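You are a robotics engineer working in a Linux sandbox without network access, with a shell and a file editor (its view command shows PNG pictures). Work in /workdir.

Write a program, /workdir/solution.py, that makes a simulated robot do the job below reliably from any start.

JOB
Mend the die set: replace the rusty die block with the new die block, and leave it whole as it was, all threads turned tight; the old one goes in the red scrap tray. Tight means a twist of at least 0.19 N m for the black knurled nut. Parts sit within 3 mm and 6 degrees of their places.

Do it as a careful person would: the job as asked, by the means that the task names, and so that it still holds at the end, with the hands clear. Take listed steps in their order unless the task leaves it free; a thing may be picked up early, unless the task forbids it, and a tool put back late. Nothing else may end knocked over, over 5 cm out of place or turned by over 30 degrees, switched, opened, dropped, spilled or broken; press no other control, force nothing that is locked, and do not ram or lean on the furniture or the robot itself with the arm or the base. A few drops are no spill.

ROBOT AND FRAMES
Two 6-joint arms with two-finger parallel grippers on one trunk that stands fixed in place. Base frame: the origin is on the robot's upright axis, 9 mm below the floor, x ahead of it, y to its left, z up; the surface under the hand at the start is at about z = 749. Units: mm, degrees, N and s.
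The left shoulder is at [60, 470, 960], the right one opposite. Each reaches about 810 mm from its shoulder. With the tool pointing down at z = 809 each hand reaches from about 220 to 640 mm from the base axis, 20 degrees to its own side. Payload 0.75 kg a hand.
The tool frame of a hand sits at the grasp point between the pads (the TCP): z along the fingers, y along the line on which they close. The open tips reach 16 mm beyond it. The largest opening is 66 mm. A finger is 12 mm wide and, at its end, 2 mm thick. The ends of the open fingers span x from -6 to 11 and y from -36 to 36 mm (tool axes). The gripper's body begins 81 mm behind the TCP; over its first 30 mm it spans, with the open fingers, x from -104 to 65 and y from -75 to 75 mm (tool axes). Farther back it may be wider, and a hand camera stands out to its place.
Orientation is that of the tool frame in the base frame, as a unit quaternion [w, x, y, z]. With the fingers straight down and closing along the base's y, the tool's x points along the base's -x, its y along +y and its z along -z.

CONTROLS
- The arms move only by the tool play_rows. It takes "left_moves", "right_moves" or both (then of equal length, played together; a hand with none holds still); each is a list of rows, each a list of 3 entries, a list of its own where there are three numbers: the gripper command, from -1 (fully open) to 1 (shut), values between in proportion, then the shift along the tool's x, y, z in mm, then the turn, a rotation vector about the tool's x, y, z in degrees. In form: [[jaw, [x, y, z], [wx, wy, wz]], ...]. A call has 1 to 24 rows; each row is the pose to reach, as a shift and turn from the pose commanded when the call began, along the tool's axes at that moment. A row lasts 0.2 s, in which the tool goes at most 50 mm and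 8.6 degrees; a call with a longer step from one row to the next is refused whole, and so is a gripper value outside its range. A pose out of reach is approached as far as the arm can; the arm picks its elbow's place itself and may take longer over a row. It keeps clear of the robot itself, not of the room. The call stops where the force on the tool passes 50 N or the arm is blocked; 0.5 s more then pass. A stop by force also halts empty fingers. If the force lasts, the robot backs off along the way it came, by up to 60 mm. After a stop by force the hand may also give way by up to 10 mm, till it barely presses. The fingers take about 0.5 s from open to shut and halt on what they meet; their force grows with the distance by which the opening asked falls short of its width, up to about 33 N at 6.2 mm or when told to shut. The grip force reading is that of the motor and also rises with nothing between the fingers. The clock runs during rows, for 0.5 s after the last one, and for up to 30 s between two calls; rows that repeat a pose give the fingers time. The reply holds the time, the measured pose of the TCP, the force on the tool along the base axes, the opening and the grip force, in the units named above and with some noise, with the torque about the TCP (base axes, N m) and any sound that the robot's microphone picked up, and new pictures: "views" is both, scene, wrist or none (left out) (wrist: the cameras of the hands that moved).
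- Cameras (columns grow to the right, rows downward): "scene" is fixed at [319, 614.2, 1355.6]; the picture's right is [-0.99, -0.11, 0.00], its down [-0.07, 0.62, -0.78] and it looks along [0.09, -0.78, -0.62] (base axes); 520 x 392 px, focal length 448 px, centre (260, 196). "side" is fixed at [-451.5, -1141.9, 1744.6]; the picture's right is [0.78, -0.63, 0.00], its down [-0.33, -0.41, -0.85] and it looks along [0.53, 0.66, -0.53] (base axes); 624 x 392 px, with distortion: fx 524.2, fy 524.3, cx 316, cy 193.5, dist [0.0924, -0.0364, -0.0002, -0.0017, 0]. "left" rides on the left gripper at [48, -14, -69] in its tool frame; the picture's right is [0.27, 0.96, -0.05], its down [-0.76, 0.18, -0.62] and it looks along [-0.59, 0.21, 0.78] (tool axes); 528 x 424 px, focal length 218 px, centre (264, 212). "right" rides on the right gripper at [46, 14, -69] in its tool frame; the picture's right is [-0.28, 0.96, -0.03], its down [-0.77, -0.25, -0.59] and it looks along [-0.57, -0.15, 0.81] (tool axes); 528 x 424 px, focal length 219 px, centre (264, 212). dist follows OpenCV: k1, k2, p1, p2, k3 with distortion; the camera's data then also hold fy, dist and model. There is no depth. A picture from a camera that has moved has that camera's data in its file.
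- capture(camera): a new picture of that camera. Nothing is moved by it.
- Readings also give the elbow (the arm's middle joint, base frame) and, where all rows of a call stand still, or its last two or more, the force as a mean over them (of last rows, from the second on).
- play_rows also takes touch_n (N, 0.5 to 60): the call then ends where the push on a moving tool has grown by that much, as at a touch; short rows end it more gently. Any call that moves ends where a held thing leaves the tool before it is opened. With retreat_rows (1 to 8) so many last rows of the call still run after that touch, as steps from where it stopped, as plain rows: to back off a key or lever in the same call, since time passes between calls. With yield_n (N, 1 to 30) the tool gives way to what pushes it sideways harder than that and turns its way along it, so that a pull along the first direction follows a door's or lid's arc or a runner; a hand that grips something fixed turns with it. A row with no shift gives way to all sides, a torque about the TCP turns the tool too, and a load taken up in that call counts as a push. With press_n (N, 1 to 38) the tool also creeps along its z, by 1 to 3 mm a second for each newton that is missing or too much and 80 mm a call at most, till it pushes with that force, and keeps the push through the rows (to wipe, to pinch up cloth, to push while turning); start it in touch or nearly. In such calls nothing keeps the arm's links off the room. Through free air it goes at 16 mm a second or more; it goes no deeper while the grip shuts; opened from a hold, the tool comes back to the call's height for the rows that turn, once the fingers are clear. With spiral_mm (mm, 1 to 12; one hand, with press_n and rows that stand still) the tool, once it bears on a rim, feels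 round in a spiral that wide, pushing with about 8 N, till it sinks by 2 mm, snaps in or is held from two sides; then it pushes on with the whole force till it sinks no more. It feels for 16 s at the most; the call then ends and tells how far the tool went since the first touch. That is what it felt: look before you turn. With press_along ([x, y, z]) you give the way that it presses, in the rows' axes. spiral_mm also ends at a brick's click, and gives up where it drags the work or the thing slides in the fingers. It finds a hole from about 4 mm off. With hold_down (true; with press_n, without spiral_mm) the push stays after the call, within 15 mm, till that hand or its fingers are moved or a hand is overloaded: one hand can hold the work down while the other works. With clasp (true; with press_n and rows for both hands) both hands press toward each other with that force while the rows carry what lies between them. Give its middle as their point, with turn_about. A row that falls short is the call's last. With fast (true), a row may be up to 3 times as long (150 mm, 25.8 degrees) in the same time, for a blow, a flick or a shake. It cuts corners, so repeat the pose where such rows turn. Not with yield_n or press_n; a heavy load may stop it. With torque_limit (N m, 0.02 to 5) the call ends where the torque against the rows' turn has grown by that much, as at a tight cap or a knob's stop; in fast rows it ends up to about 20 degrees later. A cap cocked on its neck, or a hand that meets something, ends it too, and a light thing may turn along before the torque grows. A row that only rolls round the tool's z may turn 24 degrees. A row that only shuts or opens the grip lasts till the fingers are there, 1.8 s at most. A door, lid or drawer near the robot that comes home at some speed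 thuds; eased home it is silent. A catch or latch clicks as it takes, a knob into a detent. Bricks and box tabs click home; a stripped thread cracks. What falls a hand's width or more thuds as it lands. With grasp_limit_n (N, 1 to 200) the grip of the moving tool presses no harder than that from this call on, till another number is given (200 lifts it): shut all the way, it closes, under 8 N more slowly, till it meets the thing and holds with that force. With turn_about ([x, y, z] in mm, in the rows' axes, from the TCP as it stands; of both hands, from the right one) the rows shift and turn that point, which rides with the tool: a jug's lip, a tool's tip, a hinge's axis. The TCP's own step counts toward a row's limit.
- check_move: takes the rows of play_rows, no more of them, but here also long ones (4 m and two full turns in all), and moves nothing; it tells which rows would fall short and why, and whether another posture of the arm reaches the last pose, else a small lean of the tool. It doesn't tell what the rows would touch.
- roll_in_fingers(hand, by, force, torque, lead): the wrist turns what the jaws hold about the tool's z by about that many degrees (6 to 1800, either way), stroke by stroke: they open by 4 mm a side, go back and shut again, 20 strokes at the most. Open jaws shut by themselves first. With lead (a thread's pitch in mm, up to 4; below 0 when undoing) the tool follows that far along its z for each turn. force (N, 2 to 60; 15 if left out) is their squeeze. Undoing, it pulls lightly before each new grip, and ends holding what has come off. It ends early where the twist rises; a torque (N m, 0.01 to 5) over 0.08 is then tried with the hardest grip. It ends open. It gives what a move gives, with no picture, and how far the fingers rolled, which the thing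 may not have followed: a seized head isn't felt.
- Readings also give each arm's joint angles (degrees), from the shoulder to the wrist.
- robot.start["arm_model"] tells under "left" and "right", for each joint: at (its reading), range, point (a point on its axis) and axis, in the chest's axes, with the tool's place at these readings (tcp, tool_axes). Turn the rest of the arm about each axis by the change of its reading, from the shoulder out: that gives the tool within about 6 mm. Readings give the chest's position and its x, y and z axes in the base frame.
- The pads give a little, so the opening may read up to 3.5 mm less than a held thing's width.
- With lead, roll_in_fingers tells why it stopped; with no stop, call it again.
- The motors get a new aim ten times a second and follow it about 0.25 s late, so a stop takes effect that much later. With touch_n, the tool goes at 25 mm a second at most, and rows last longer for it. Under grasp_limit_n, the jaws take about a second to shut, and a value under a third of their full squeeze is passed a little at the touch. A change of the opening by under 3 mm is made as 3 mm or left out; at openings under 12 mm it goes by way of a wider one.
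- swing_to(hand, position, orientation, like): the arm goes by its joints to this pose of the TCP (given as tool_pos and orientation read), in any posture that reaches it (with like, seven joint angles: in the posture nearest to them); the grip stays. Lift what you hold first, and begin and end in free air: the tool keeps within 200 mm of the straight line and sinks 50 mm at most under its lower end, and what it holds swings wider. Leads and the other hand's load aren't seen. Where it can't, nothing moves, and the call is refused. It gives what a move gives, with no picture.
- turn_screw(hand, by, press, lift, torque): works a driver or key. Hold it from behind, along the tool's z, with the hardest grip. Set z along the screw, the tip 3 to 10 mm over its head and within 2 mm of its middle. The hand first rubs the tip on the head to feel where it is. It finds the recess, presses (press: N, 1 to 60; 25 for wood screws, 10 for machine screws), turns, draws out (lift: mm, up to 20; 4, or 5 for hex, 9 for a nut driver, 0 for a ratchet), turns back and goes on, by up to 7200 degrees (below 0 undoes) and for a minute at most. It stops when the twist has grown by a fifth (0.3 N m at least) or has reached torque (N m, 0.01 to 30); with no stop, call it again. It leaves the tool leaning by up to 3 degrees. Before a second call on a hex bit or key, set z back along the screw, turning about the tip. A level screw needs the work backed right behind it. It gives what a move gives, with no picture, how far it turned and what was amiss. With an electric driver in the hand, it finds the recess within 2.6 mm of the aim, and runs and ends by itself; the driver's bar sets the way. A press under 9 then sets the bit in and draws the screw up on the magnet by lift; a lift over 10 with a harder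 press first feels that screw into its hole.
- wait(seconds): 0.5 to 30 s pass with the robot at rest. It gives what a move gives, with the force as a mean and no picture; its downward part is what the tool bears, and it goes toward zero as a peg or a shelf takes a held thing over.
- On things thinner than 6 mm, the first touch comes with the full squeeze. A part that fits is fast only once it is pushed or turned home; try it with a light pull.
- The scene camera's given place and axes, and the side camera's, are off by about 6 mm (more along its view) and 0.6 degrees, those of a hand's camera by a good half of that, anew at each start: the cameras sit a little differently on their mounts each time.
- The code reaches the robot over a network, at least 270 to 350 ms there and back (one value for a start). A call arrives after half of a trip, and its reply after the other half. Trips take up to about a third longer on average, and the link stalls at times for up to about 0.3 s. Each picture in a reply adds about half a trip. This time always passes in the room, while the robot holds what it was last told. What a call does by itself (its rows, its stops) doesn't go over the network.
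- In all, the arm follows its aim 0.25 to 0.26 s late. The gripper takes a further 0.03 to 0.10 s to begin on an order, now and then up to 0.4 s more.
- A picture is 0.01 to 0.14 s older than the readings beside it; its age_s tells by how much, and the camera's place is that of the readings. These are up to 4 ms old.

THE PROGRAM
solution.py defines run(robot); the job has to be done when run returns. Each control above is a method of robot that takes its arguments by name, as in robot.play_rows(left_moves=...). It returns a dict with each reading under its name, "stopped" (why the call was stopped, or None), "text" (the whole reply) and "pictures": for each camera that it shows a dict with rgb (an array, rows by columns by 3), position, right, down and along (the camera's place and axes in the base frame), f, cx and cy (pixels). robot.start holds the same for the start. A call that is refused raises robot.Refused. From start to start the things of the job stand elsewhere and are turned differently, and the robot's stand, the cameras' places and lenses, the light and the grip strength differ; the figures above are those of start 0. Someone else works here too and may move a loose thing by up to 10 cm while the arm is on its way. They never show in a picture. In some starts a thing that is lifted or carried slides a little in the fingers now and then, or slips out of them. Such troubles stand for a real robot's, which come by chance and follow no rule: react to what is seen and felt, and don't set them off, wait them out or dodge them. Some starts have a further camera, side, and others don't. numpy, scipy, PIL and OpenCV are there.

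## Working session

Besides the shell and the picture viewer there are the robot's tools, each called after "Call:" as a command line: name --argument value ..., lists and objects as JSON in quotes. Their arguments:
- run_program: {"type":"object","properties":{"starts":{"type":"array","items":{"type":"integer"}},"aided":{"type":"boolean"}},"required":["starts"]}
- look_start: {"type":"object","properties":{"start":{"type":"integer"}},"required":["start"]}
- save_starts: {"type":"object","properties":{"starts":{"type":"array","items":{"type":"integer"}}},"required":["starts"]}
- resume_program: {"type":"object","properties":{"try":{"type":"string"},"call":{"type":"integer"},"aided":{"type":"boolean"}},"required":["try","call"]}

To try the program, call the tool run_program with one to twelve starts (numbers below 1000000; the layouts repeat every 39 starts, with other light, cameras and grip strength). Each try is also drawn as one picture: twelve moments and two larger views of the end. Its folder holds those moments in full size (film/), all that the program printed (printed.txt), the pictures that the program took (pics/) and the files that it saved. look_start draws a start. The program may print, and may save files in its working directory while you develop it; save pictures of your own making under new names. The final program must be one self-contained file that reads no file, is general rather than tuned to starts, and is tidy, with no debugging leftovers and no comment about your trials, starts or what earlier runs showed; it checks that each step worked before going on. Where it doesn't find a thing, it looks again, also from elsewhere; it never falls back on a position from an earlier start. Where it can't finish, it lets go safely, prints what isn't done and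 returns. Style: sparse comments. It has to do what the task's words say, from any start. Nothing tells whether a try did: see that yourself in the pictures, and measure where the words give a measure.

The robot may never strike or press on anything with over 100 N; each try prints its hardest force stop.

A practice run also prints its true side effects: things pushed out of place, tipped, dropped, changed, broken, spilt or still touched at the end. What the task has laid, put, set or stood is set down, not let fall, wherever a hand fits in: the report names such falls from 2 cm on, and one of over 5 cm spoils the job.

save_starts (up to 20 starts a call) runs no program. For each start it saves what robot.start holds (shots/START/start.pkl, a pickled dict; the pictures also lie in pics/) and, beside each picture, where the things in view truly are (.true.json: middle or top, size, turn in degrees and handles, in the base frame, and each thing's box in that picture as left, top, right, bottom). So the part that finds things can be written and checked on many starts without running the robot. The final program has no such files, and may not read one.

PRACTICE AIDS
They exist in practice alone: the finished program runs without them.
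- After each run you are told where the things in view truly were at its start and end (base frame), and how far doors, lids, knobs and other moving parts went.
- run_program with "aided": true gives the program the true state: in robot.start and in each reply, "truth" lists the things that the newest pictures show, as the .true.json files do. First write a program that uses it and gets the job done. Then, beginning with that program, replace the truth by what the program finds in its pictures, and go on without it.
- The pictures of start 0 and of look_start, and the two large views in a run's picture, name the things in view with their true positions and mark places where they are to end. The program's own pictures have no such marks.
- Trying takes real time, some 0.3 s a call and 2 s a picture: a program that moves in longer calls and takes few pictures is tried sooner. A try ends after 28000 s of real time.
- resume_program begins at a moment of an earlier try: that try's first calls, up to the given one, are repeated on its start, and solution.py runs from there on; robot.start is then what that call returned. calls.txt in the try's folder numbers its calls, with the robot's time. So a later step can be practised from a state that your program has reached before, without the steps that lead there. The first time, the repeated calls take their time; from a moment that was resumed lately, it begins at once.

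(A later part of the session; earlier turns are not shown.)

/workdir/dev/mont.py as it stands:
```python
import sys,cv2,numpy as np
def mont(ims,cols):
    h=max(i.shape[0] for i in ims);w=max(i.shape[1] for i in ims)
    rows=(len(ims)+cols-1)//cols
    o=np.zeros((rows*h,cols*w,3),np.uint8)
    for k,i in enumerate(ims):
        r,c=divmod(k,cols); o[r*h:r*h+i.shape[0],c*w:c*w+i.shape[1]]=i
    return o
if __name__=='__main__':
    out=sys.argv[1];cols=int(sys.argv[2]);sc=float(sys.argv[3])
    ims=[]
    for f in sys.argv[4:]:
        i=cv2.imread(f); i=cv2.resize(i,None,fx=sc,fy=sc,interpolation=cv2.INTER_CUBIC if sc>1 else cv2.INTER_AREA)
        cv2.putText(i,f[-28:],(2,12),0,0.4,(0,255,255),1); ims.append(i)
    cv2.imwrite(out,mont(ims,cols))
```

View /tmp/m.png

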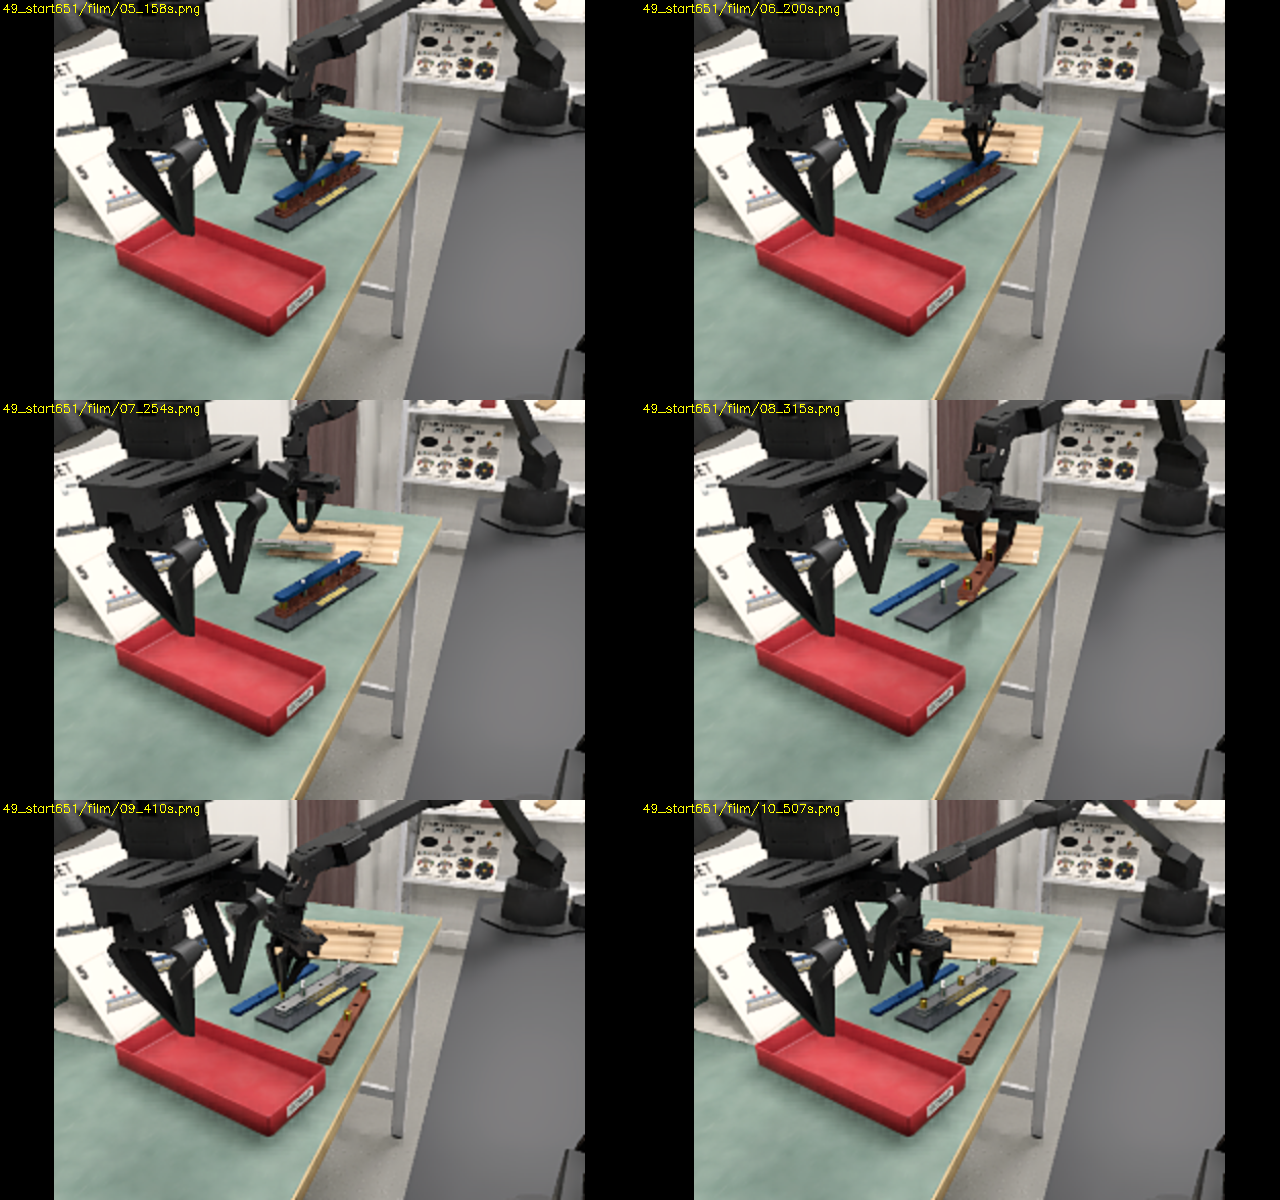

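```bash
cd /workdir && cat dev/p6*.py
```

```text
# ---------------------------------------------------------------- handling

DOWN = np.diag([-1.0, 1.0, -1.0])
PAD_X = 4.0
TRAVEL_HEIGHT = 110.0
SEATED = [0.25, 0.25, 0.2, 0.3, 0.1, 0.2]
ON_STUD = [0.2, 0.2, 0.6, 0.2, 0.2, 0.1]
ON_TABLE = [3, 3, 0.2, 0.2, 0.2, 2]
PUSHED = np.array([1.5, 1.5, 0, 0, 0, 0.7])
SLID = np.array([0.4, 0.02, 0.5, 0.05, 0.6, 0.03])
NOWHERE = frame([0, 0, 1e4])
LOOKOUTS = ((420, -180), (290, -180), (420, -420), (290, -420), (380, 20), (530, -300), (380, -620))


def tool(point, yaw, lean=0.0, pad=PAD_X):
    """The tool with its fingertips at the point and its camera looking toward yaw, leaning back from there."""
    return frame(point, rot_z(yaw) @ DOWN @ rot_y(-lean)) @ frame([-pad, 0, -TIP_Z])


def level(T):
    return frame(T[:3, 3], rot_z(heading(T[:, 0])))


def root(part):
    return root(part.parent) if isinstance(part.parent, Part) else part


class Bench:
    """Looking at, taking, carrying and fitting the parts."""

    def __init__(self, robot):
        self.world = world = World()
        self.left, self.right = Hand(robot, "left", world), Hand(robot, "right", world)
        self.sole, self.retainer, self.tray = make_sole(), make_retainer(), make_tray()
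        self.old = make_block("rusty die block", BROWNS, RUST, False)
        self.new = make_block("new die block", GREYS, STEEL, True)
        self.nuts, self.pins = [make_nut() for _ in STUDS], [make_pin() for _ in PINS]
        self.searches, self.lying_anyhow = Counter(), {self.new}
        for part in (self.sole, self.new, self.tray):
            world.put(part, None, NOWHERE, ON_TABLE)
        world.put(self.retainer, self.sole, frame([0, 0, RETAINER_SEAT]), SEATED)
        for nut, x in zip(self.nuts, STUDS):
            world.put(nut, self.sole, frame([x, 0, NUT_SEAT + 0.5]), ON_STUD)
        self.hand, self.calibrated, self.views = None, [], []

    def outward(self, point):
        return heading(point - self.hand.shoulder)

    def on_table(self, place):
        return frame([*place[:2], self.world.table], rot_z(place[2]))

    def across(self, pose):
        """The heading square to a part that leads away from the shoulder."""
        outward = self.outward(pose[:3, 3])
        return outward + wrap(heading(pose[:, 1]) - outward, 180)

    def go(self, goal, speed):
        hand = self.hand
        for pace in (speed, 50, 50):
            if hand.move(goal, pace) and norm(difference(goal, hand.pose())[:3]) < 20:
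                return
            DEBUG("SHORT", S.calls, difference(goal, hand.pose()))
        raise Failure(f"the {hand.name} arm is held up")

    def travel(self, goal, speed=180):
        """Go to the goal at a height that clears what is on the table, turning where it is nearer the robot."""
        hand, here = self.hand, self.hand.pose()
        far = difference(goal, here)
        if norm(far[:2]) > 15 or norm(far[3:]) > 10:
            height = self.world.table + TRAVEL_HEIGHT + 15 * hand.holds_bar
            start, end = (shifted(T, max(height - T[2, 3], 0) * UP) for T in (here, goal))
            stops = [start, end]
            if hand.holds_bar and max(start[0, 3], end[0, 3]) > 460 and abs(far[5]) > 20:
                back = np.array([max(start[0, 3], end[0, 3]) - 450, 0, 0])
                stops.insert(1, shifted(max(stops, key=lambda T: T[0, 3]), -back))
            for stop in stops:
                if min(norm(difference(stop, T)) for T in (hand.pose(), goal)) > 4:
                    self.go(stop, 55 if hand.holds_bar and stop is start else speed)
        self.go(goal, speed)

    def face(self, point, orientation, distance, dip=10):
        """Show a spot to the camera at this angle to the fingers, leaning out as far as the arm's reach demands."""
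        sideways = rot_z(self.outward(point))[:, 1]
        x, _, z = self.hand.mount[:3, 3]
        back = frame([np.tan(np.radians(dip)) * (distance - z) - x, 0, -distance])
        poses = [frame(point, rot(-lean * sideways) @ orientation[:3, :3]) @ back for lean in range(0, 50, 3)]
        self.travel(max(poses, key=lambda T: min(self.hand.margin(T), 4)), 220)

    def picture(self):
        self.views.append(self.hand.view())
        return self.views[-1]

    def refit(self, view, part, loose):
        """Fit a part and all on it near its believed place; False if the picture doesn't bear that out."""
        world = self.world
        before = world.belief.snapshot()
        for factor, share in ((1, 0.45), (7, 0.65)):
            world.belief.loosen(part, factor * loose)
            found = world.fit(view, world.riders(part))
            SHOW(view, part, found)
            along = sum(match.good - share * match.seen for match in found.values())
            across = sum(match.cross_good - 0.4 * match.cross_seen for match in found.values())
            if along >= 0 and across >= -3:
                return True
            world.belief.restore(before)
        DEBUG("LOST", part.name)
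        return False

    def look(self, part):
        """Refresh the places of a loose part and of what the hand holds; False if the part isn't there."""
        view = self.picture()
        if self.hand.load is not None:
            self.refit(view, self.hand.load, SLID)
        return self.refit(view, part, PUSHED)

    def track(self, part):
        """Look at a loose part and search for it if it has been moved; True if the hand could stay."""
        there = self.look(part)
        if not there:
            self.search(part)
        return there

    def overlook(self, spot, height=375):
        self.face(np.r_[spot, self.world.table], DOWN, height)
        return self.picture()

    def search(self, part):
        """Find a loose part from high up, and make sure of it from nearer by."""
        world, known, placed = self.world, self.world.pose(part), part.origin is not NOWHERE
        rest = 12.0 * (part in self.lying_anyhow and not part.round)
        stations = [((x, y if self.hand is self.right else -y), 230 if part.round else 375) for x, y in LOOKOUTS]
        if placed:
            stations.insert(0, (known[:2, 3], 150 if part.round else 375))
        for spot, height in stations:
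            view = self.overlook(spot, height)
            before = world.snapshot()
            around = [min(spot[0], 420), spot[1]] if part.round else spot
            if world.find(view, part, world.candidates(view, part, around, 210, rest), 0.5):
                hint = level(world.pose(part))
                world.restore(before)
                self.face(hint[:3, 3], rot_z(self.across(hint)) @ DOWN, 80 if part.round else 220)
                view = self.picture()
                poses = world.candidates(view, part, hint[:2, 3], 40 if part.round else 130, rest)
                if world.find(view, part, [frame([*hint[:2, 3], rest], hint), *poses], 0.6):
                    if placed and world.pose(part)[:3, 0] @ known[:3, 0] < 0:
                        part.origin = part.origin @ frame(R=rot_z(180))
                    self.searches[part] += 1
                    DEBUG("FOUND", part.name, difference(world.pose(part), known), TRUTH(self.hand, part.name))
                    return
        raise Failure(f"the {part.name} was not found")

    def sits(self, part, parent, origin):
        """Whether the pictures show the part on this seat; if so, that is where it is taken to be."""
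        world, base, spread = self.world, root(parent), ON_STUD if part in self.nuts else SEATED
        for turn in (None, 0, 60):
            seat = frame(world.point(parent, origin[:3, 3]), world.pose(parent))
            if turn is not None:
                self.face(seat[:3, 3], rot_z(self.across(seat) + turn) @ DOWN, 75)
            world.put(part, None, shifted(seat, -world.table * UP), ON_TABLE)
            if self.track(base):
                before = world.belief.snapshot()
                world.put(part, parent, origin, spread)
                match = world.fit(self.views[-1], [part])[part]
                DEBUG("SITS", part.name, turn, match.good, match.seen, world.has_colour(self.views[-1], part), world.belief[part])
                if match.good > 0.5 * match.seen + 3 and world.has_colour(self.views[-1], part):
                    return True
                world.belief.restore(before)
        world.put(part, None, NOWHERE, ON_TABLE)
        return False

    def persist(self, part, action, worked=None):
        """Do an action on a part till it has worked, finding the part again if it gets away."""
        world, source = self.world, (part.parent, part.origin)
        for _ in range(4):
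            try:
                action()
                if worked is None:
                    return
            except Dropped as trouble:
                print(trouble)
                DEBUG("DROPPED", S.calls, self.hand.pose()[:3, 3])
                self.let_go(FULL_GAP)
            last = level(world.pose(part))
            if worked and worked():
                return
            if source[0] is None or not self.sits(part, *source):
                world.put(part, None, frame([*last[:2, 3], 0], last), ON_TABLE)
                self.lying_anyhow.add(part)
                self.search(part)
        raise Failure(f"the {part.name} kept getting away")

    def use(self, hand):
        """Work with this hand from now on; the first time, gauge its arm on the die set."""
        world = self.world
        if hand is not self.hand:
            self.hand = self.left if hand is self.right else self.right
            self.stand_clear()
            self.hand = hand
        if hand not in self.calibrated:
            known = world.pose(self.sole)
            self.search(self.sole)
            for distance, turn in ((100, 70), (80, -60)):
                across = self.across(world.pose(self.sole))
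                self.face(world.point(self.sole, NUT_SEAT * UP), rot_z(across + turn) @ DOWN, distance)
                self.track(self.sole)
            miss = difference(known, world.pose(self.sole))[[0, 1, 5]]
            if self.calibrated and norm(miss * [1, 1, 8]) < 40:
                world.belief.observe(self.sole, [0, 1, 5], miss, [2, 2, 0.5])
            self.calibrated.append(hand)

    def stand_clear(self):
        self.travel(frame([330, 0.9 * self.hand.shoulder[1], self.world.table + 300], DOWN), 220)

    def bar_grasp(self, height, *stations, hand=None, offsets=(0,), heavy=False):
        """The grasp of a bar, in its own frame, with which the arm reaches one pose of each station, and its merit."""
        hand, options = hand or self.hand, []
        for x in offsets:
            for yaw in (0, 180):
                for lean in range(0, 31, 5):
                    grasp = tool([x * self.world.scale, 0, height * self.world.scale + lean / 12], yaw, lean)
                    margin = min(max(hand.margin(T @ grasp) for T in poses) for poses in stations)
                    roll = abs(hand.solve(stations[-1][0] @ grasp)[5])
                    strain = heavy * sum(min(hand.overreach(T @ grasp) for T in poses) for poses in stations)
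                    options.append((min(margin, 6) + 3 * min(margin - 1, 0) - strain / 12
                                    - lean / 20 - abs(x) / 60 - roll / 300, grasp))
        return max(options, key=lambda option: option[0])

    def approach(self, part, grasp, opening, hover):
        """Bring the open fingers over the part, following it if it has been moved; gives the tool's goal."""
        self.hand.opening = opening
        for _ in range(4):
            chosen = inv(self.world.pose(part)) @ grasp()
            self.travel(shifted(self.world.pose(part) @ chosen, hover * UP))
            if self.track(root(part)):
                for goal in (grasp(), self.world.pose(part) @ chosen):
                    if norm(difference(shifted(goal, hover * UP), self.hand.pose())) < 8:
                        return goal
        raise Failure(f"the hand did not get over the {part.name}")

    def spans(self, part):
        return abs(self.hand.gap + 1.5 - self.world.scale * part.size[1]) < 3

    def settle(self, goal, leeway=0.0):
        """Bring the fingertips to the goal, or up to leeway higher if they land on something; False if not."""
        hand = self.hand
        for _ in range(3):
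            for moves in range(4):
                miss = difference(goal, hand.pose())
                if moves > 1 and miss[2] < -9:
                    return False
                if moves > 1 and -leeway < miss[2] < -1 and hand.force[2] > 12:
                    DEBUG("BLOCKED", miss)
                    goal, leeway = shifted(goal, (1 - miss[2]) * UP), 0
                    hand.move(shifted(goal, 3 * UP), 45)
                elif norm(miss[:2]) > 3 or abs(miss[2]) > 1.5 or norm(miss[3:5]) > 1.2:
                    hand.move(goal, 45)
            hand.aim(goal, tolerance=0.14)
            if abs(difference(goal, hand.pose())[2]) < 2.6:
                return True
        return False

    def take(self, part, grasp, opening, hover=40):
        hand = self.hand
        for _ in range(4):
            goal = self.approach(part, grasp, opening, hover)
            if self.settle(goal, part.size[2] / 3):
                hand.grip(0)
                DEBUG("take", part.name, difference(hand.pose(), goal), hand.gap)
                if self.spans(part):
                    return
                hand.grip(opening)
            DEBUG("RETAKE", difference(hand.pose(), goal))
        raise Dropped(f"the fingers did not get hold of the {part.name}")

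    def carry(self, part):
        """From now on the part rides in the fingers, which have squared it up."""
        hand, world = self.hand, self.world
        held = inv(hand.pose()) @ world.pose(part)
        up = unit(held[:3, 2] * [1, 0, 1])
        side = np.array([0, 1.0 if part.round else np.sign(held[1, 1]), 0])
        world.put(part, hand, frame(held[:3, 3] * [1, 0, 1], np.c_[np.cross(side, up), side, up]),
                  [0.5, 0.15, 0.7, 0.5, 0.7, 0.4])
        hand.bear(part)

    def lift(self, part, height):
        """Raise the part along its own upright, drawing it nearer if the shoulder is too weak."""
        hand = self.hand
        self.carry(part)
        up, top = self.world.pose(part)[:3, 2], hand.pose()[2, 3] + height
        for _ in range(5):
            start = hand.pose()
            hand.move(shifted(start, 22 * up), 40)
            if hand.pose()[2, 3] < start[2, 3] + 8:
                hand.move(shifted(start, 32 * up), 40)
            if hand.pose()[2, 3] > start[2, 3] + 8:
                if hand.pose()[2, 3] < top - 4:
                    self.go(shifted(start, (top - start[2, 3]) * up), 40)
                return
            DEBUG("WEAK", hand.overreach(start))
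            hand.move(shifted(start, -20 * rot_z(self.outward(start[:3, 3]))[:, 0]), 30, learn=False)
        raise Failure(f"the {part.name} could not be lifted")

    def placing(self, pose):
        """The tool's pose at which the held part has this pose."""
< truncated lines 305-503 >
...ose()[:2, 2]) < np.sin(np.radians(4.5))
        self.lift(nut, 20)
        return upright

    def rubs(self, margin):
        """Whether the fingertips are down on the retainer, or within this margin of it."""
        return self.hand.pose()[2, 3] - TIP_Z < self.world.point(self.sole, NUT_SEAT * UP)[2] + margin

    def is_loose(self):
        """Whether what the fingers hold follows a pull that is too light to raise the die set."""
        hand, joints, height = self.hand, self.hand.joints, self.hand.pose()[2, 3]
        for pull in (8, 12):
            hand.follow([joints], push=hand.bearing(-pull), learn=False)
            rise = hand.pose()[2, 3] - height
            DEBUG("  rise", round(rise, 1), hand.force[2], hand.gap)
            if not 0.5 < rise < 3:
                break
        hand.relax()
        return rise >= 3

    def regrip(self, nut, roll, travel):
        """Bring the fingers round a nut that has moved so far up its stud, and shut them for the next stroke."""
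        hand, world = self.hand, self.world
        nut.origin[2, 3] = np.clip(nut.origin[2, 3] + travel, NUT_SEAT, STUD_TOP)
        world.belief.loosen(nut, [0, 0, 0.3, 0, 0, 0])
        hand.grip(42)
        if self.rubs(1.5):
            DEBUG("LOW")
            self.settle(shifted(hand.pose(), 8 * UP))
        hand.roll(roll, NUT_PIVOT)
        if self.look(self.sole) and self.settle(self.nut_grasp(nut, roll)):
            hand.grip(0)
        if not self.spans(nut):
            hand.grip(44)
            self.take(nut, lambda: self.nut_grasp(nut, roll), 44, 30)

    def unscrew(self, nut):
        hand = self.hand
        self.take(nut, lambda: self.nut_grasp(nut, STROKE), 44, 30)
        gripped_at = hand.pose()[2, 3]
        for stroke in range(16):
            if self.spans(nut) and self.is_loose() and self.spans(nut):
                nut.origin[2, 3] += (hand.pose()[2, 3] - gripped_at) / self.world.scale
                return
            if stroke:
                self.regrip(nut, STROKE, 0.8)
                gripped_at = hand.pose()[2, 3]
            hand.roll(-STROKE, NUT_PIVOT)
        raise Failure("a nut would not come off")

    def park_nut(self, nut):
        if nut.parent is self.sole:
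            self.unscrew(nut)
            self.lift(nut, 15)
        else:
            self.lift_loose_nut(nut)
        self.set_down(self.parking[nut])

    def take_off(self, bar, height, rise):
        world, place = self.world, self.parking[bar]
        ends = [self.on_table(place + [0, 0, turn]) for turn in (0, 180)]
        self.take(bar, lambda: world.pose(bar) @ self.bar_grasp(
            height, ends, [world.pose(bar)], heavy=bar is self.old)[1], 46)
        self.lift(bar, rise)
        self.look(self.sole)
        self.set_down(place)

    def take_apart(self):
        for nut in self.nuts:
            self.persist(nut, lambda: self.park_nut(nut))
        CHECK(self, "nuts")
        self.persist(self.retainer, lambda: self.take_off(self.retainer, 1.0, 25))
        self.world.put(self.old, self.sole, frame([0, 0, SOLE_TOP]), SEATED)
        for pin, x in zip(self.pins, PINS):
            self.world.put(pin, self.old, frame([x, 0, BLOCK_HEIGHT]), SEATED)
        self.persist(self.old, lambda: self.take_off(self.old, 3, 60))

    def slot_depth(self, view):
        """How strongly a line shows along the middle of the new block's side that faces the camera."""
        T = self.world.to_camera(view, self.new)
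        z, x = np.meshgrid(np.arange(3, 12.1, 0.5), np.arange(-100, 100, 0.5), indexing="ij")
        pixels = view.pixels(apply(T, np.stack([x, np.full_like(x, 11 * np.sign(inv(T)[1, 3])), z], -1)))
        side = cv2.remap(np.float32(view.rgb).mean(2), np.float32(pixels), None, cv2.INTER_CUBIC)
        side = np.log(cv2.blur(side.clip(0), (13, 1))[:, view.shows(pixels[-1])] + 10)
        below, above = side[:-12] - side[6:-6], side[12:] - side[6:-6]
        line = np.minimum(abs(below), abs(above)) * (below * above > 0)
        return np.percentile(line, 40, axis=1).max() if line.size else 0.0

    def read_new_block(self):
        """Set the new block's frame so that its slotted side is the one meant to face the label."""
        world, new, depths = self.world, self.new, []
        for _ in range(5):
            pose = world.pose(new)
            away = np.sign(np.cos(np.radians(heading(pose[:, 1]) - self.across(pose))))
            self.face(world.point(new, BLOCK_HEIGHT * UP), pose @ tool(UP, 90 * away, 14 + 14 * len(depths)), 70, 17)
            if not self.track(new):
                depths = []
                continue
            depths.append(self.slot_depth(self.views[-1]))
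            if len(depths) == 2:
                if (np.mean(depths) > 0.075) != (away > 0):
                    new.origin = new.origin @ frame(R=rot_z(180))
                DEBUG("slot", np.round(depths, 3), as_place(world.pose(new)))
                return
        raise Failure("the slot of the new die block could not be seen")

    def mount_new_block(self):
        world, new = self.world, self.new

        def seat():
            return world.seat(self.sole, 0, SOLE_TOP)

        def grasp():
            return world.pose(new) @ self.bar_grasp(3.5, [world.pose(new)], [seat()], heavy=True)[1]

        for _ in range(3):
            self.read_new_block()
            searches = self.searches[new]
            self.take(new, grasp, 40)
            if self.searches[new] == searches:
                self.lift(new, 30)
                self.fit_on(seat, [STUD_TOP - SOLE_TOP, RETAINER_SEAT - SOLE_TOP])
                return self.let_go(40, 60)
            self.let_go(40)
        raise Failure("the new die block would not stay in its place")

    def fit_new_block(self):
        self.persist(self.new, self.mount_new_block, lambda: self.sits(self.new, self.sole, frame([0, 0, SOLE_TOP])))

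    def move_pin(self, pin, x):
        world, hand = self.world, self.hand

        def grasp(point, lean):
            return tool(point + (3 + lean / 12) * UP, self.outward(point), lean)

        def seat():
            point = world.point(self.new, [x, 0, BLOCK_HEIGHT])
            return frame(point, rot_z(self.outward(point)))

        def take():
            ends = world.pose(pin)[:3, 3], seat()[:3, 3]
            lean = max(range(0, 25, 4), key=lambda lean: min(6, *(hand.margin(grasp(end, lean)) for end in ends)))
            return grasp(ends[0], lean)

        self.take(pin, take, 30)
        self.lift(pin, 22)
        self.fit_on(seat, [PIN_SHANK], -PIN_SHANK)
        self.let_go(30)

    def move_pins(self):
        for pin, x in zip(self.pins, PINS):
            self.persist(pin, lambda: self.move_pin(pin, x),
                         lambda: self.sits(pin, self.new, frame([x, 0, BLOCK_HEIGHT])))

    def mount_retainer(self):
        world, retainer = self.world, self.retainer

        def seat():
            return world.seat(self.sole, 0, RETAINER_SEAT)

        self.take(retainer, lambda: world.pose(retainer) @ self.bar_grasp(1.5, [world.pose(retainer)], [seat()])[1], 44)
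        self.lift(retainer, 30)
        self.fit_on(seat, [STUD_TOP - RETAINER_SEAT])
        self.let_go(44)

    def fit_retainer(self):
        self.persist(self.retainer, self.mount_retainer,
                     lambda: self.sits(self.retainer, self.sole, frame([0, 0, RETAINER_SEAT])))
        self.retainer.outlines[1:] = stud_tips()

    def start_nut(self, nut, x):
        """Set the nut on its stud and turn it till its thread holds."""
        world, hand = self.world, self.hand

        def seat():
            point = world.point(self.sole, [x, 0, STUD_TOP])
            return frame(point, rot_z(self.outward(point) + STROKE))

        def point():
            return apply(inv(hand.pose()), world.pose(nut)[:3, 3])

        if not self.lift_loose_nut(nut):
            DEBUG("MOVED back")
            self.set_down(self.parking[nut])
            self.take(nut, lambda: self.nut_grasp(nut, 0), 44)
            self.lift(nut, 20)
        for roll in (0, -50, 50, 0, -90, 90, 0):
            self.hover(lambda: shifted(seat(), 18 * UP) @ frame(R=rot_z(-STROKE - roll)))
            goal = self.line_up(seat, point, look=False)
            self.lower(goal, point(), 4)
            DEBUG("  on", difference(hand.pose(), goal), hand.force)
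            hand.roll(STROKE, point(), 14, hand.bearing(2.2))
            DEBUG("  rolled", hand.pose()[2, 3] - goal[2, 3], hand.moment, TRUTH(hand, "black knurled nut"))
            if not self.is_loose():
                hand.bear(None)
                world.put(nut, self.sole, frame([x, 0, STUD_TOP - 1.5]), ON_STUD)
                return
        raise Failure("a nut would not catch on its thread")

    def twist(self):
        """The torque with which the hand turns a nut home."""
        return -self.hand.moment @ self.hand.forward(self.hand.joints)[:3, 2] - ROLL_FRICTION

    def tighten(self, twists):
        """Turn on in small steps, bearing down more and more so that the die set stays; True once it is tight."""
        hand = self.hand
        command = np.r_[(hand.joints - hand.sag)[:5], hand.inverse(hand.command)[5]]
        for step in range(7):
            twists.append(self.twist())
            DEBUG("  tight", round(twists[-1], 2), hand.gap, TRUTH(hand, "black knurled nut"), TRUTH(hand, "die set sole"))
            if sum(np.greater(twists, AMPLE_TWIST)) >= 2 or sum(np.greater(twists, ENOUGH_TWIST)) >= 4:
                return True
            command[5] += 5.0
            if (twists[-1] < 0.07 or command[5] > JOINT_HIGH[5]
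                    or not hand.play([command + hand.bearing(2.2 * step)]) or self.rubs(0.8)):
                break
        hand.relax()
        return False

    def run_down(self, nut):
        """Spin the nut down its thread, in short turns once it may come to its seat."""
        hand, turned, twists = self.hand, 0, []
        while turned < 3600:
            if hand.joints[5] > STROKE - 8 or not self.spans(nut) or self.rubs(1.2):
                self.regrip(nut, -STROKE, -0.8)
            angle = 2 * STROKE if turned < 500 else 20
            hand.roll(min(hand.joints[5] + angle, STROKE), NUT_PIVOT, min(angle / 1.9, 22))
            turned += angle
            if self.twist() < 0.1:
                twists.clear()
            elif self.spans(nut) and not self.rubs(0.8):
                DEBUG("  snug", turned)
                if self.tighten(twists):
                    return self.let_go(44)
        raise Failure("a nut did not come tight")

    def screw_on(self, nut, x):
        self.start_nut(nut, x)
        self.run_down(nut)
        if not self.sits(nut, self.sole, frame([x, 0, NUT_SEAT])):
            raise Failure("a nut is fast but was not seen down on the retainer")

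    def screw_nuts_on(self):
        for nut, x in zip(self.nuts, STUDS):
            self.persist(nut, lambda: self.screw_on(nut, x))

    def lies_in_tray(self):
        """Whether the old block shows within the tray, against whose red its edges have another tone."""
        world, old, tray = self.world, self.old, self.tray
        self.face(world.pose(tray)[:3, 3], rot_z(self.across(world.pose(tray))) @ DOWN, 150)
        self.track(tray)
        view, usual = self.views[-1], old.outlines
        old.outlines = make_block(old.name, BROWNS, RUST_ON_RED, True).outlines
        found = world.find(view, old, world.candidates(view, old, world.pose(tray)[:2, 3], 60, TRAY_FLOOR), 0.4)
        old.outlines = usual
        ends = apply(inv(world.pose(tray)), world.point(old, [[-118, 0, 0], [118, 0, 0]]))
        DEBUG("tray", found, ends.ravel())
        return found and (abs(ends) < world.scale * np.array([146, 58, 18])).all()

    def make_room(self, bar):
        """Slide the die set away from a bar that lies too close beside it for the fingers."""
        sole = self.world.pose(self.sole)
        along, beside, _ = apply(inv(sole), self.world.pose(bar)[:3, 3])
        if abs(along) < 150 and abs(beside) < 70:
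            self.slide_set(as_place(sole @ frame([0, beside - np.copysign(85, beside), 0])), 1)

    def carry_to_tray(self):
        world, old, tray = self.world, self.old, self.tray
        self.make_room(old)
        self.use(self.left)
        ends = [world.pose(tray) @ frame(R=rot_z(turn)) for turn in (0, 180)]
        room = self.table.distances([(as_place(world.pose(self.sole)), SOLE_ROOM)])

        def nearer():
            return self.on_table(self.table.take_off(as_place(world.pose(old))[None], room)[0][0])

        def grasp():
            return world.pose(old) @ self.bar_grasp(3, ends, [nearer()], [world.pose(old)], heavy=True)[1]

        self.take(old, grasp, 44)
        DEBUG("nearer", difference(nearer(), world.pose(old)))
        if norm(difference(nearer(), world.pose(old))[:2]) > 5:
            self.drag(old, nearer())
        DEBUG("overreach", self.hand.overreach(self.hand.pose()))
        self.lift(old, 30)
        for _ in range(3):
            self.travel(self.resting(as_place(world.pose(tray)), 70), 130)
            if self.track(tray):
                break
        self.set_down(as_place(world.pose(tray)), 40, TRAY_FLOOR * world.scale)

    def scrap_old_block(self):
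        self.use(self.left)
        self.search(self.tray)
        self.persist(self.old, self.carry_to_tray, self.lies_in_tray)

    def put_set_back(self):
        self.slide_set(self.table.home, 20)
        self.stand_clear()
        miss = as_place(self.world.pose(self.sole)) - self.table.home
        if norm(miss[:2]) > 40 or abs(wrap(miss[2])) > 25:
            raise Failure("the die set would not slide back")

    def steps(self):
        return {"find the parts": self.survey,
                "take the die set apart": self.take_apart,
                "fit the new die block": self.fit_new_block,
                "move the punch pins over": self.move_pins,
                "fit the retainer": self.fit_retainer,
                "screw the nuts on": self.screw_nuts_on,
                "put the rusty die block in the scrap tray": self.scrap_old_block,
                "slide the die set back": self.put_set_back}

    def give_up(self):
        """Set down what the hand holds, and take the hand away."""
        hand = self.hand
        with suppress(Failure, hand.robot.Refused):
            if hand.load is not None:
                self.set_down(self.table.parking(room_for(hand.load), self.lying_about(hand.load), False)[0])
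        with suppress(Failure, hand.robot.Refused):
            self.let_go(44)
            self.stand_clear()


def run(robot):
    job = Repair(robot)
    steps = job.steps()
    try:
        for name, step in list(steps.items()):
            step()
            del steps[name]
    except Exception as trouble:
        print(f"Stopped because {trouble}. Not done: {'; '.join(steps)}.")
        job.give_up()
    else:
        print("The die set is mended, and the rusty die block is in the scrap tray.")
```

```bash
cd /workdir && P=runs/049_start651/pics; python dev/mont.py /tmp/m.png 3 0.85 $P/063_right.png $P/074_right.png $P/084_right.png $P/096_right.png $P/121_right.png $P/132_right.png $P/142_right.png $P/151_right.png $P/171_right.png; sed -n 300,505p dev/p6*.py
```

```text
            hand.move(shifted(start, -20 * rot_z(self.outward(start[:3, 3]))[:, 0]), 30, learn=False)
        raise Failure(f"the {part.name} could not be lifted")

    def placing(self, pose):
        """The tool's pose at which the held part has this pose."""
        return pose @ inv(self.world.pose(self.hand.load)) @ self.hand.pose()

    def let_go(self, opening, rise=45):
        hand = self.hand
        if hand.load is not None and hand.load.parent is hand:
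            self.world.hand_over(hand.load, None, ON_TABLE)
        hand.bear(None)
        hand.relax()
        hand.grip(opening)
        hand.move(shifted(hand.pose(), rise * UP), 80)

    def resting(self, place, floor):
        """The tool's pose at which the held part lies at the place, whichever way round is handier."""
        hand = self.hand
        spot = np.r_[place[:2], self.world.table + floor - (1 if hand.holds_bar else 2.5)]
        yaws = [place[2], place[2] + 180] if hand.holds_bar else [self.outward(spot)]
        return max((self.placing(frame(spot, rot_z(yaw))) for yaw in yaws),
                   key=lambda T: min(hand.margin(T), 6) - abs(hand.solve(T)[5] - hand.joints[5]) / 200)

    def set_down(self, place, opening=44, floor=0.0):
        hand, world, part = self.hand, self.world, self.hand.load
        goal = self.resting(place, floor)
        self.travel(shifted(goal, 25 * UP), 130)
        hand.move(goal, 40)
        if hand.pose()[2, 3] > goal[2, 3] + 3:
            hand.move(goal, 30)
        DEBUG("set", part.name, difference(hand.pose(), goal), hand.gap)
        rest = level(world.pose(part))
        rest[2, 3] = floor
        world.put(part, None, rest, ON_TABLE)
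        self.let_go(opening)

    def hover(self, pose):
        """Bring the held part to a pose over the die set, and look at both."""
        for _ in range(3):
            self.travel(self.placing(pose()), 130)
            if self.track(self.sole):
                return
        raise Failure("the die set could not be made out")

    def line_up(self, pose, point, look=True):
        """Hover with the held part just above a pose, aimed at it; gives the tool's goal."""
        hand = self.hand
        for attempt in range(4):
            above = shifted(self.placing(pose()), 4 * UP)
            miss = difference(above, hand.pose())
            if norm(miss[:2]) > 3 or not -3 < miss[2] < 1.5 or norm(miss[3:5]) > 1.0 or abs(miss[5]) > 5:
                hand.move(above, 30)
            if look and not attempt:
                self.look(self.sole)
        goal = self.placing(pose())
        hand.aim(goal, point())
        DEBUG("  line", difference(goal, hand.pose()), hand.correction(goal, point())[3:])
        return goal

    def lower(self, goal, point, beyond):
        """Go down with the shoulder alone, so that no other joint has to break loose; gives the joints' aim."""
        hand, start = self.hand, self.hand.joints.copy()
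        drop = hand.correction(shifted(goal, -beyond * UP), point) * SHOULDER
        hand.follow([start + t * drop for t in np.linspace(0.2, 1, 5)], learn=False)
        return start + drop

    def enter(self, goal, point, depth):
        """Lower the held part onto its opening, rubbing round till it sinks in."""
        hand, pressing = self.hand, self.lower(goal, point, depth + 2)
        circle = [np.array([np.cos(a), np.sin(a), 0, 0, 0, 0.4 * np.sin(a / 2)]) for a in np.arange(22) * np.pi / 3.6]
        wiggles = [hand.correction(nudge(hand.pose(), way), point) * WRIST for way in circle] + [np.zeros(6)]
        for radius in (1.2, 2.0, 2.8, 3.6, None):
            sunk = goal[2, 3] - hand.pose()[2, 3]
            DEBUG("  enter", round(sunk, 1), hand.force)
            if sunk > depth or radius is None:
                return sunk > depth
            hand.follow([pressing + radius * wiggle for wiggle in wiggles], learn=False)

    def fit_on(self, seat, entries, tip=0.0):
        """Put the held part on its seat; entries are the heights over it at which it must slip into a fit."""
        hand, world, part = self.hand, self.world, self.hand.load

        def point():
            return apply(inv(hand.pose()), world.point(part, tip * UP))

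        for _ in range(10):
            self.hover(lambda: shifted(seat(), (entries[0] * world.scale + 14) * UP))
            for height in entries:
                goal = self.line_up(lambda: shifted(seat(), height * world.scale * UP), point)
                if not self.enter(goal, point(), 3.0):
                    break
            else:
                for allowance in (1.5, 2.5, 4.0):
                    hand.move(self.placing(shifted(seat(), -2 * UP)), 25)
                    DEBUG("  seat", difference(hand.pose(), self.placing(seat())), hand.force)
                    if world.pose(part)[2, 3] < seat()[2, 3] + allowance:
                        return
        raise Failure(f"the {part.name} would not go onto its seat")


# ---------------------------------------------------------------- the job

STROKE = 150.0
NUT_PIVOT = np.array([2.5, 0, TIP_Z])
ROLL_FRICTION = 0.06  # N m of the torque reading that the wrist's own friction makes up
ENOUGH_TWIST, AMPLE_TWIST = 0.27, 0.36  # N m, where 0.19 is asked for


class Repair(Bench):
    def __init__(self, robot):
        super().__init__(robot)
        self.table, self.parking = None, {}

    def read_label(self):
        """Set the die set's frame so that its yellow label is on the side of negative y."""
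        yellow = Counter()
        for view in self.views:
            for side in (-1, 1):
                strips = [[x, side * y, SOLE_TOP] for x in range(-36, 37, 2) for y in (21, 29)]
                colours = self.world.colours(view, self.sole, strips)
                yellow[side] += (colours[:, :2].min(1) - colours[:, 2] > 30).sum()
        DEBUG("label", yellow)
        if yellow[1] > yellow[-1]:
            self.sole.origin = self.sole.origin @ frame(R=rot_z(180))

    def survey(self):
        world = self.world
        self.use(self.right)
        self.read_label()
        self.overlook(LOOKOUTS[1])
        self.search(self.new)
        self.table = Table(world, self.views, self.sole, self.left, self.right)
        new = world.pose(self.new)
        self.slide_set(self.table.work_place(abs(wrap(heading(new[:, 0]) - self.outward(new[:3, 3]), 180)) < 22), 1)
        self.use(self.right)
        self.face(world.point(self.sole, NUT_SEAT * UP), rot_z(self.across(world.pose(self.sole))) @ DOWN, 100)
        self.track(self.sole)
        places, _ = self.table.arrange(as_place(world.pose(self.sole)))
        self.parking = dict(zip([self.old, self.retainer] + self.nuts, places))
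        DEBUG("parking", places, _)

    def lying_about(self, but):
        """The places and rooms of the other parts that lie on the table, the die set first."""
        return [(as_place(self.world.pose(part)), SOLE_ROOM if part is self.sole else room_for(part))
                for part in (self.sole, self.new, *self.parking) if part.parent is None and part is not but]

    def drag(self, part, there):
        """Slide what the fingers grip over the table, bearing more of the die set's weight if it sticks."""
        hand, world = self.hand, self.world
        held = inv(hand.pose()) @ world.pose(part)
        goal = there @ inv(held)
        for speed, pull in ((40, 1.0), (25, 2.1), (15, 2.8)):
            easing = -SHOULDER * pull * (part is self.sole)
            if hand.follow(hand.line(goal, speed), push=easing, learn=False) and norm(hand.force[:2]) < 36:
                lag = np.clip((hand.solve(goal) - hand.joints) * [1, 0, 1, 0, 0, 1], -5, 5)
                hand.follow([hand.solve(goal)], rest=2, push=easing + lag, learn=False)
                DEBUG("slid", lag, difference(hand.pose(), goal), hand.force, hand.gap)
                break
        hand.relax()
        moved = level(hand.pose() @ held)
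        moved[2, 3] = 0
        world.put(part, None, moved, ON_TABLE)

    def slide_set(self, place, tolerance):
        """Slide the whole die set by its retainer, gripping it where it is far from its place."""
        world = self.world
        for attempt in range(4):
            here, there = world.pose(self.sole), self.on_table(place)
            misses = {x: norm(apply(there, [x, 0, 0]) - apply(here, [x, 0, 0])) for x in (0, -92, 92)}
            DEBUG("slide", difference(there, here), misses)
            if max(misses.values()) < tolerance:
                return
            offsets = [x for x in misses if not attempt or misses[x] > 0.4 * max(misses.values())]
            grasps = {hand: self.bar_grasp(RETAINER_SEAT - 4, [there], [here], hand=hand, offsets=offsets)
                      for hand in (self.left, self.right)}
            hand = max(grasps, key=lambda hand: grasps[hand][0] + (hand is self.hand))
            merit, grasp = grasps[hand]
            if merit < -12:
                return
            self.use(hand)
            self.take(self.retainer, lambda: world.pose(self.sole) @ grasp, 50)
            self.drag(self.sole, there)
            self.let_go(50, 60)
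            self.track(self.sole)
            tolerance = max(tolerance, 12)

    def nut_grasp(self, nut, roll, lean=0.0):
        point = self.world.point(nut, (4.4 + lean / 12) * UP)
        return tool(point, self.outward(point) - roll, lean, NUT_PIVOT[0])

    def lift_loose_nut(self, nut):
        """Pick a nut off the table with room for the fingers; False if the reach made them lean."""
        hand, room = self.hand, self.table.distances(self.lying_about(nut))
        options = [(roll, lean) for roll in range(-90, 90, 15) for lean in (0, *range(8, 37, 4))]

        def merit(option):
            roll, lean = option
            T = self.nut_grasp(nut, roll, lean)
            clearance = np.clip(self.table.clearance(as_place(T)[None], FINGER_ROOM, room)[0], -12, 4)
            return 20 * min(hand.margin(T), 1) + clearance - lean - abs(roll) / 40

        self.take(nut, lambda: self.nut_grasp(nut, *max(options, key=merit)), 44)
        upright = norm(hand.pose()[:2, 2]) < np.sin(np.radians(4.5))
        self.lift(nut, 20)
        return upright
```

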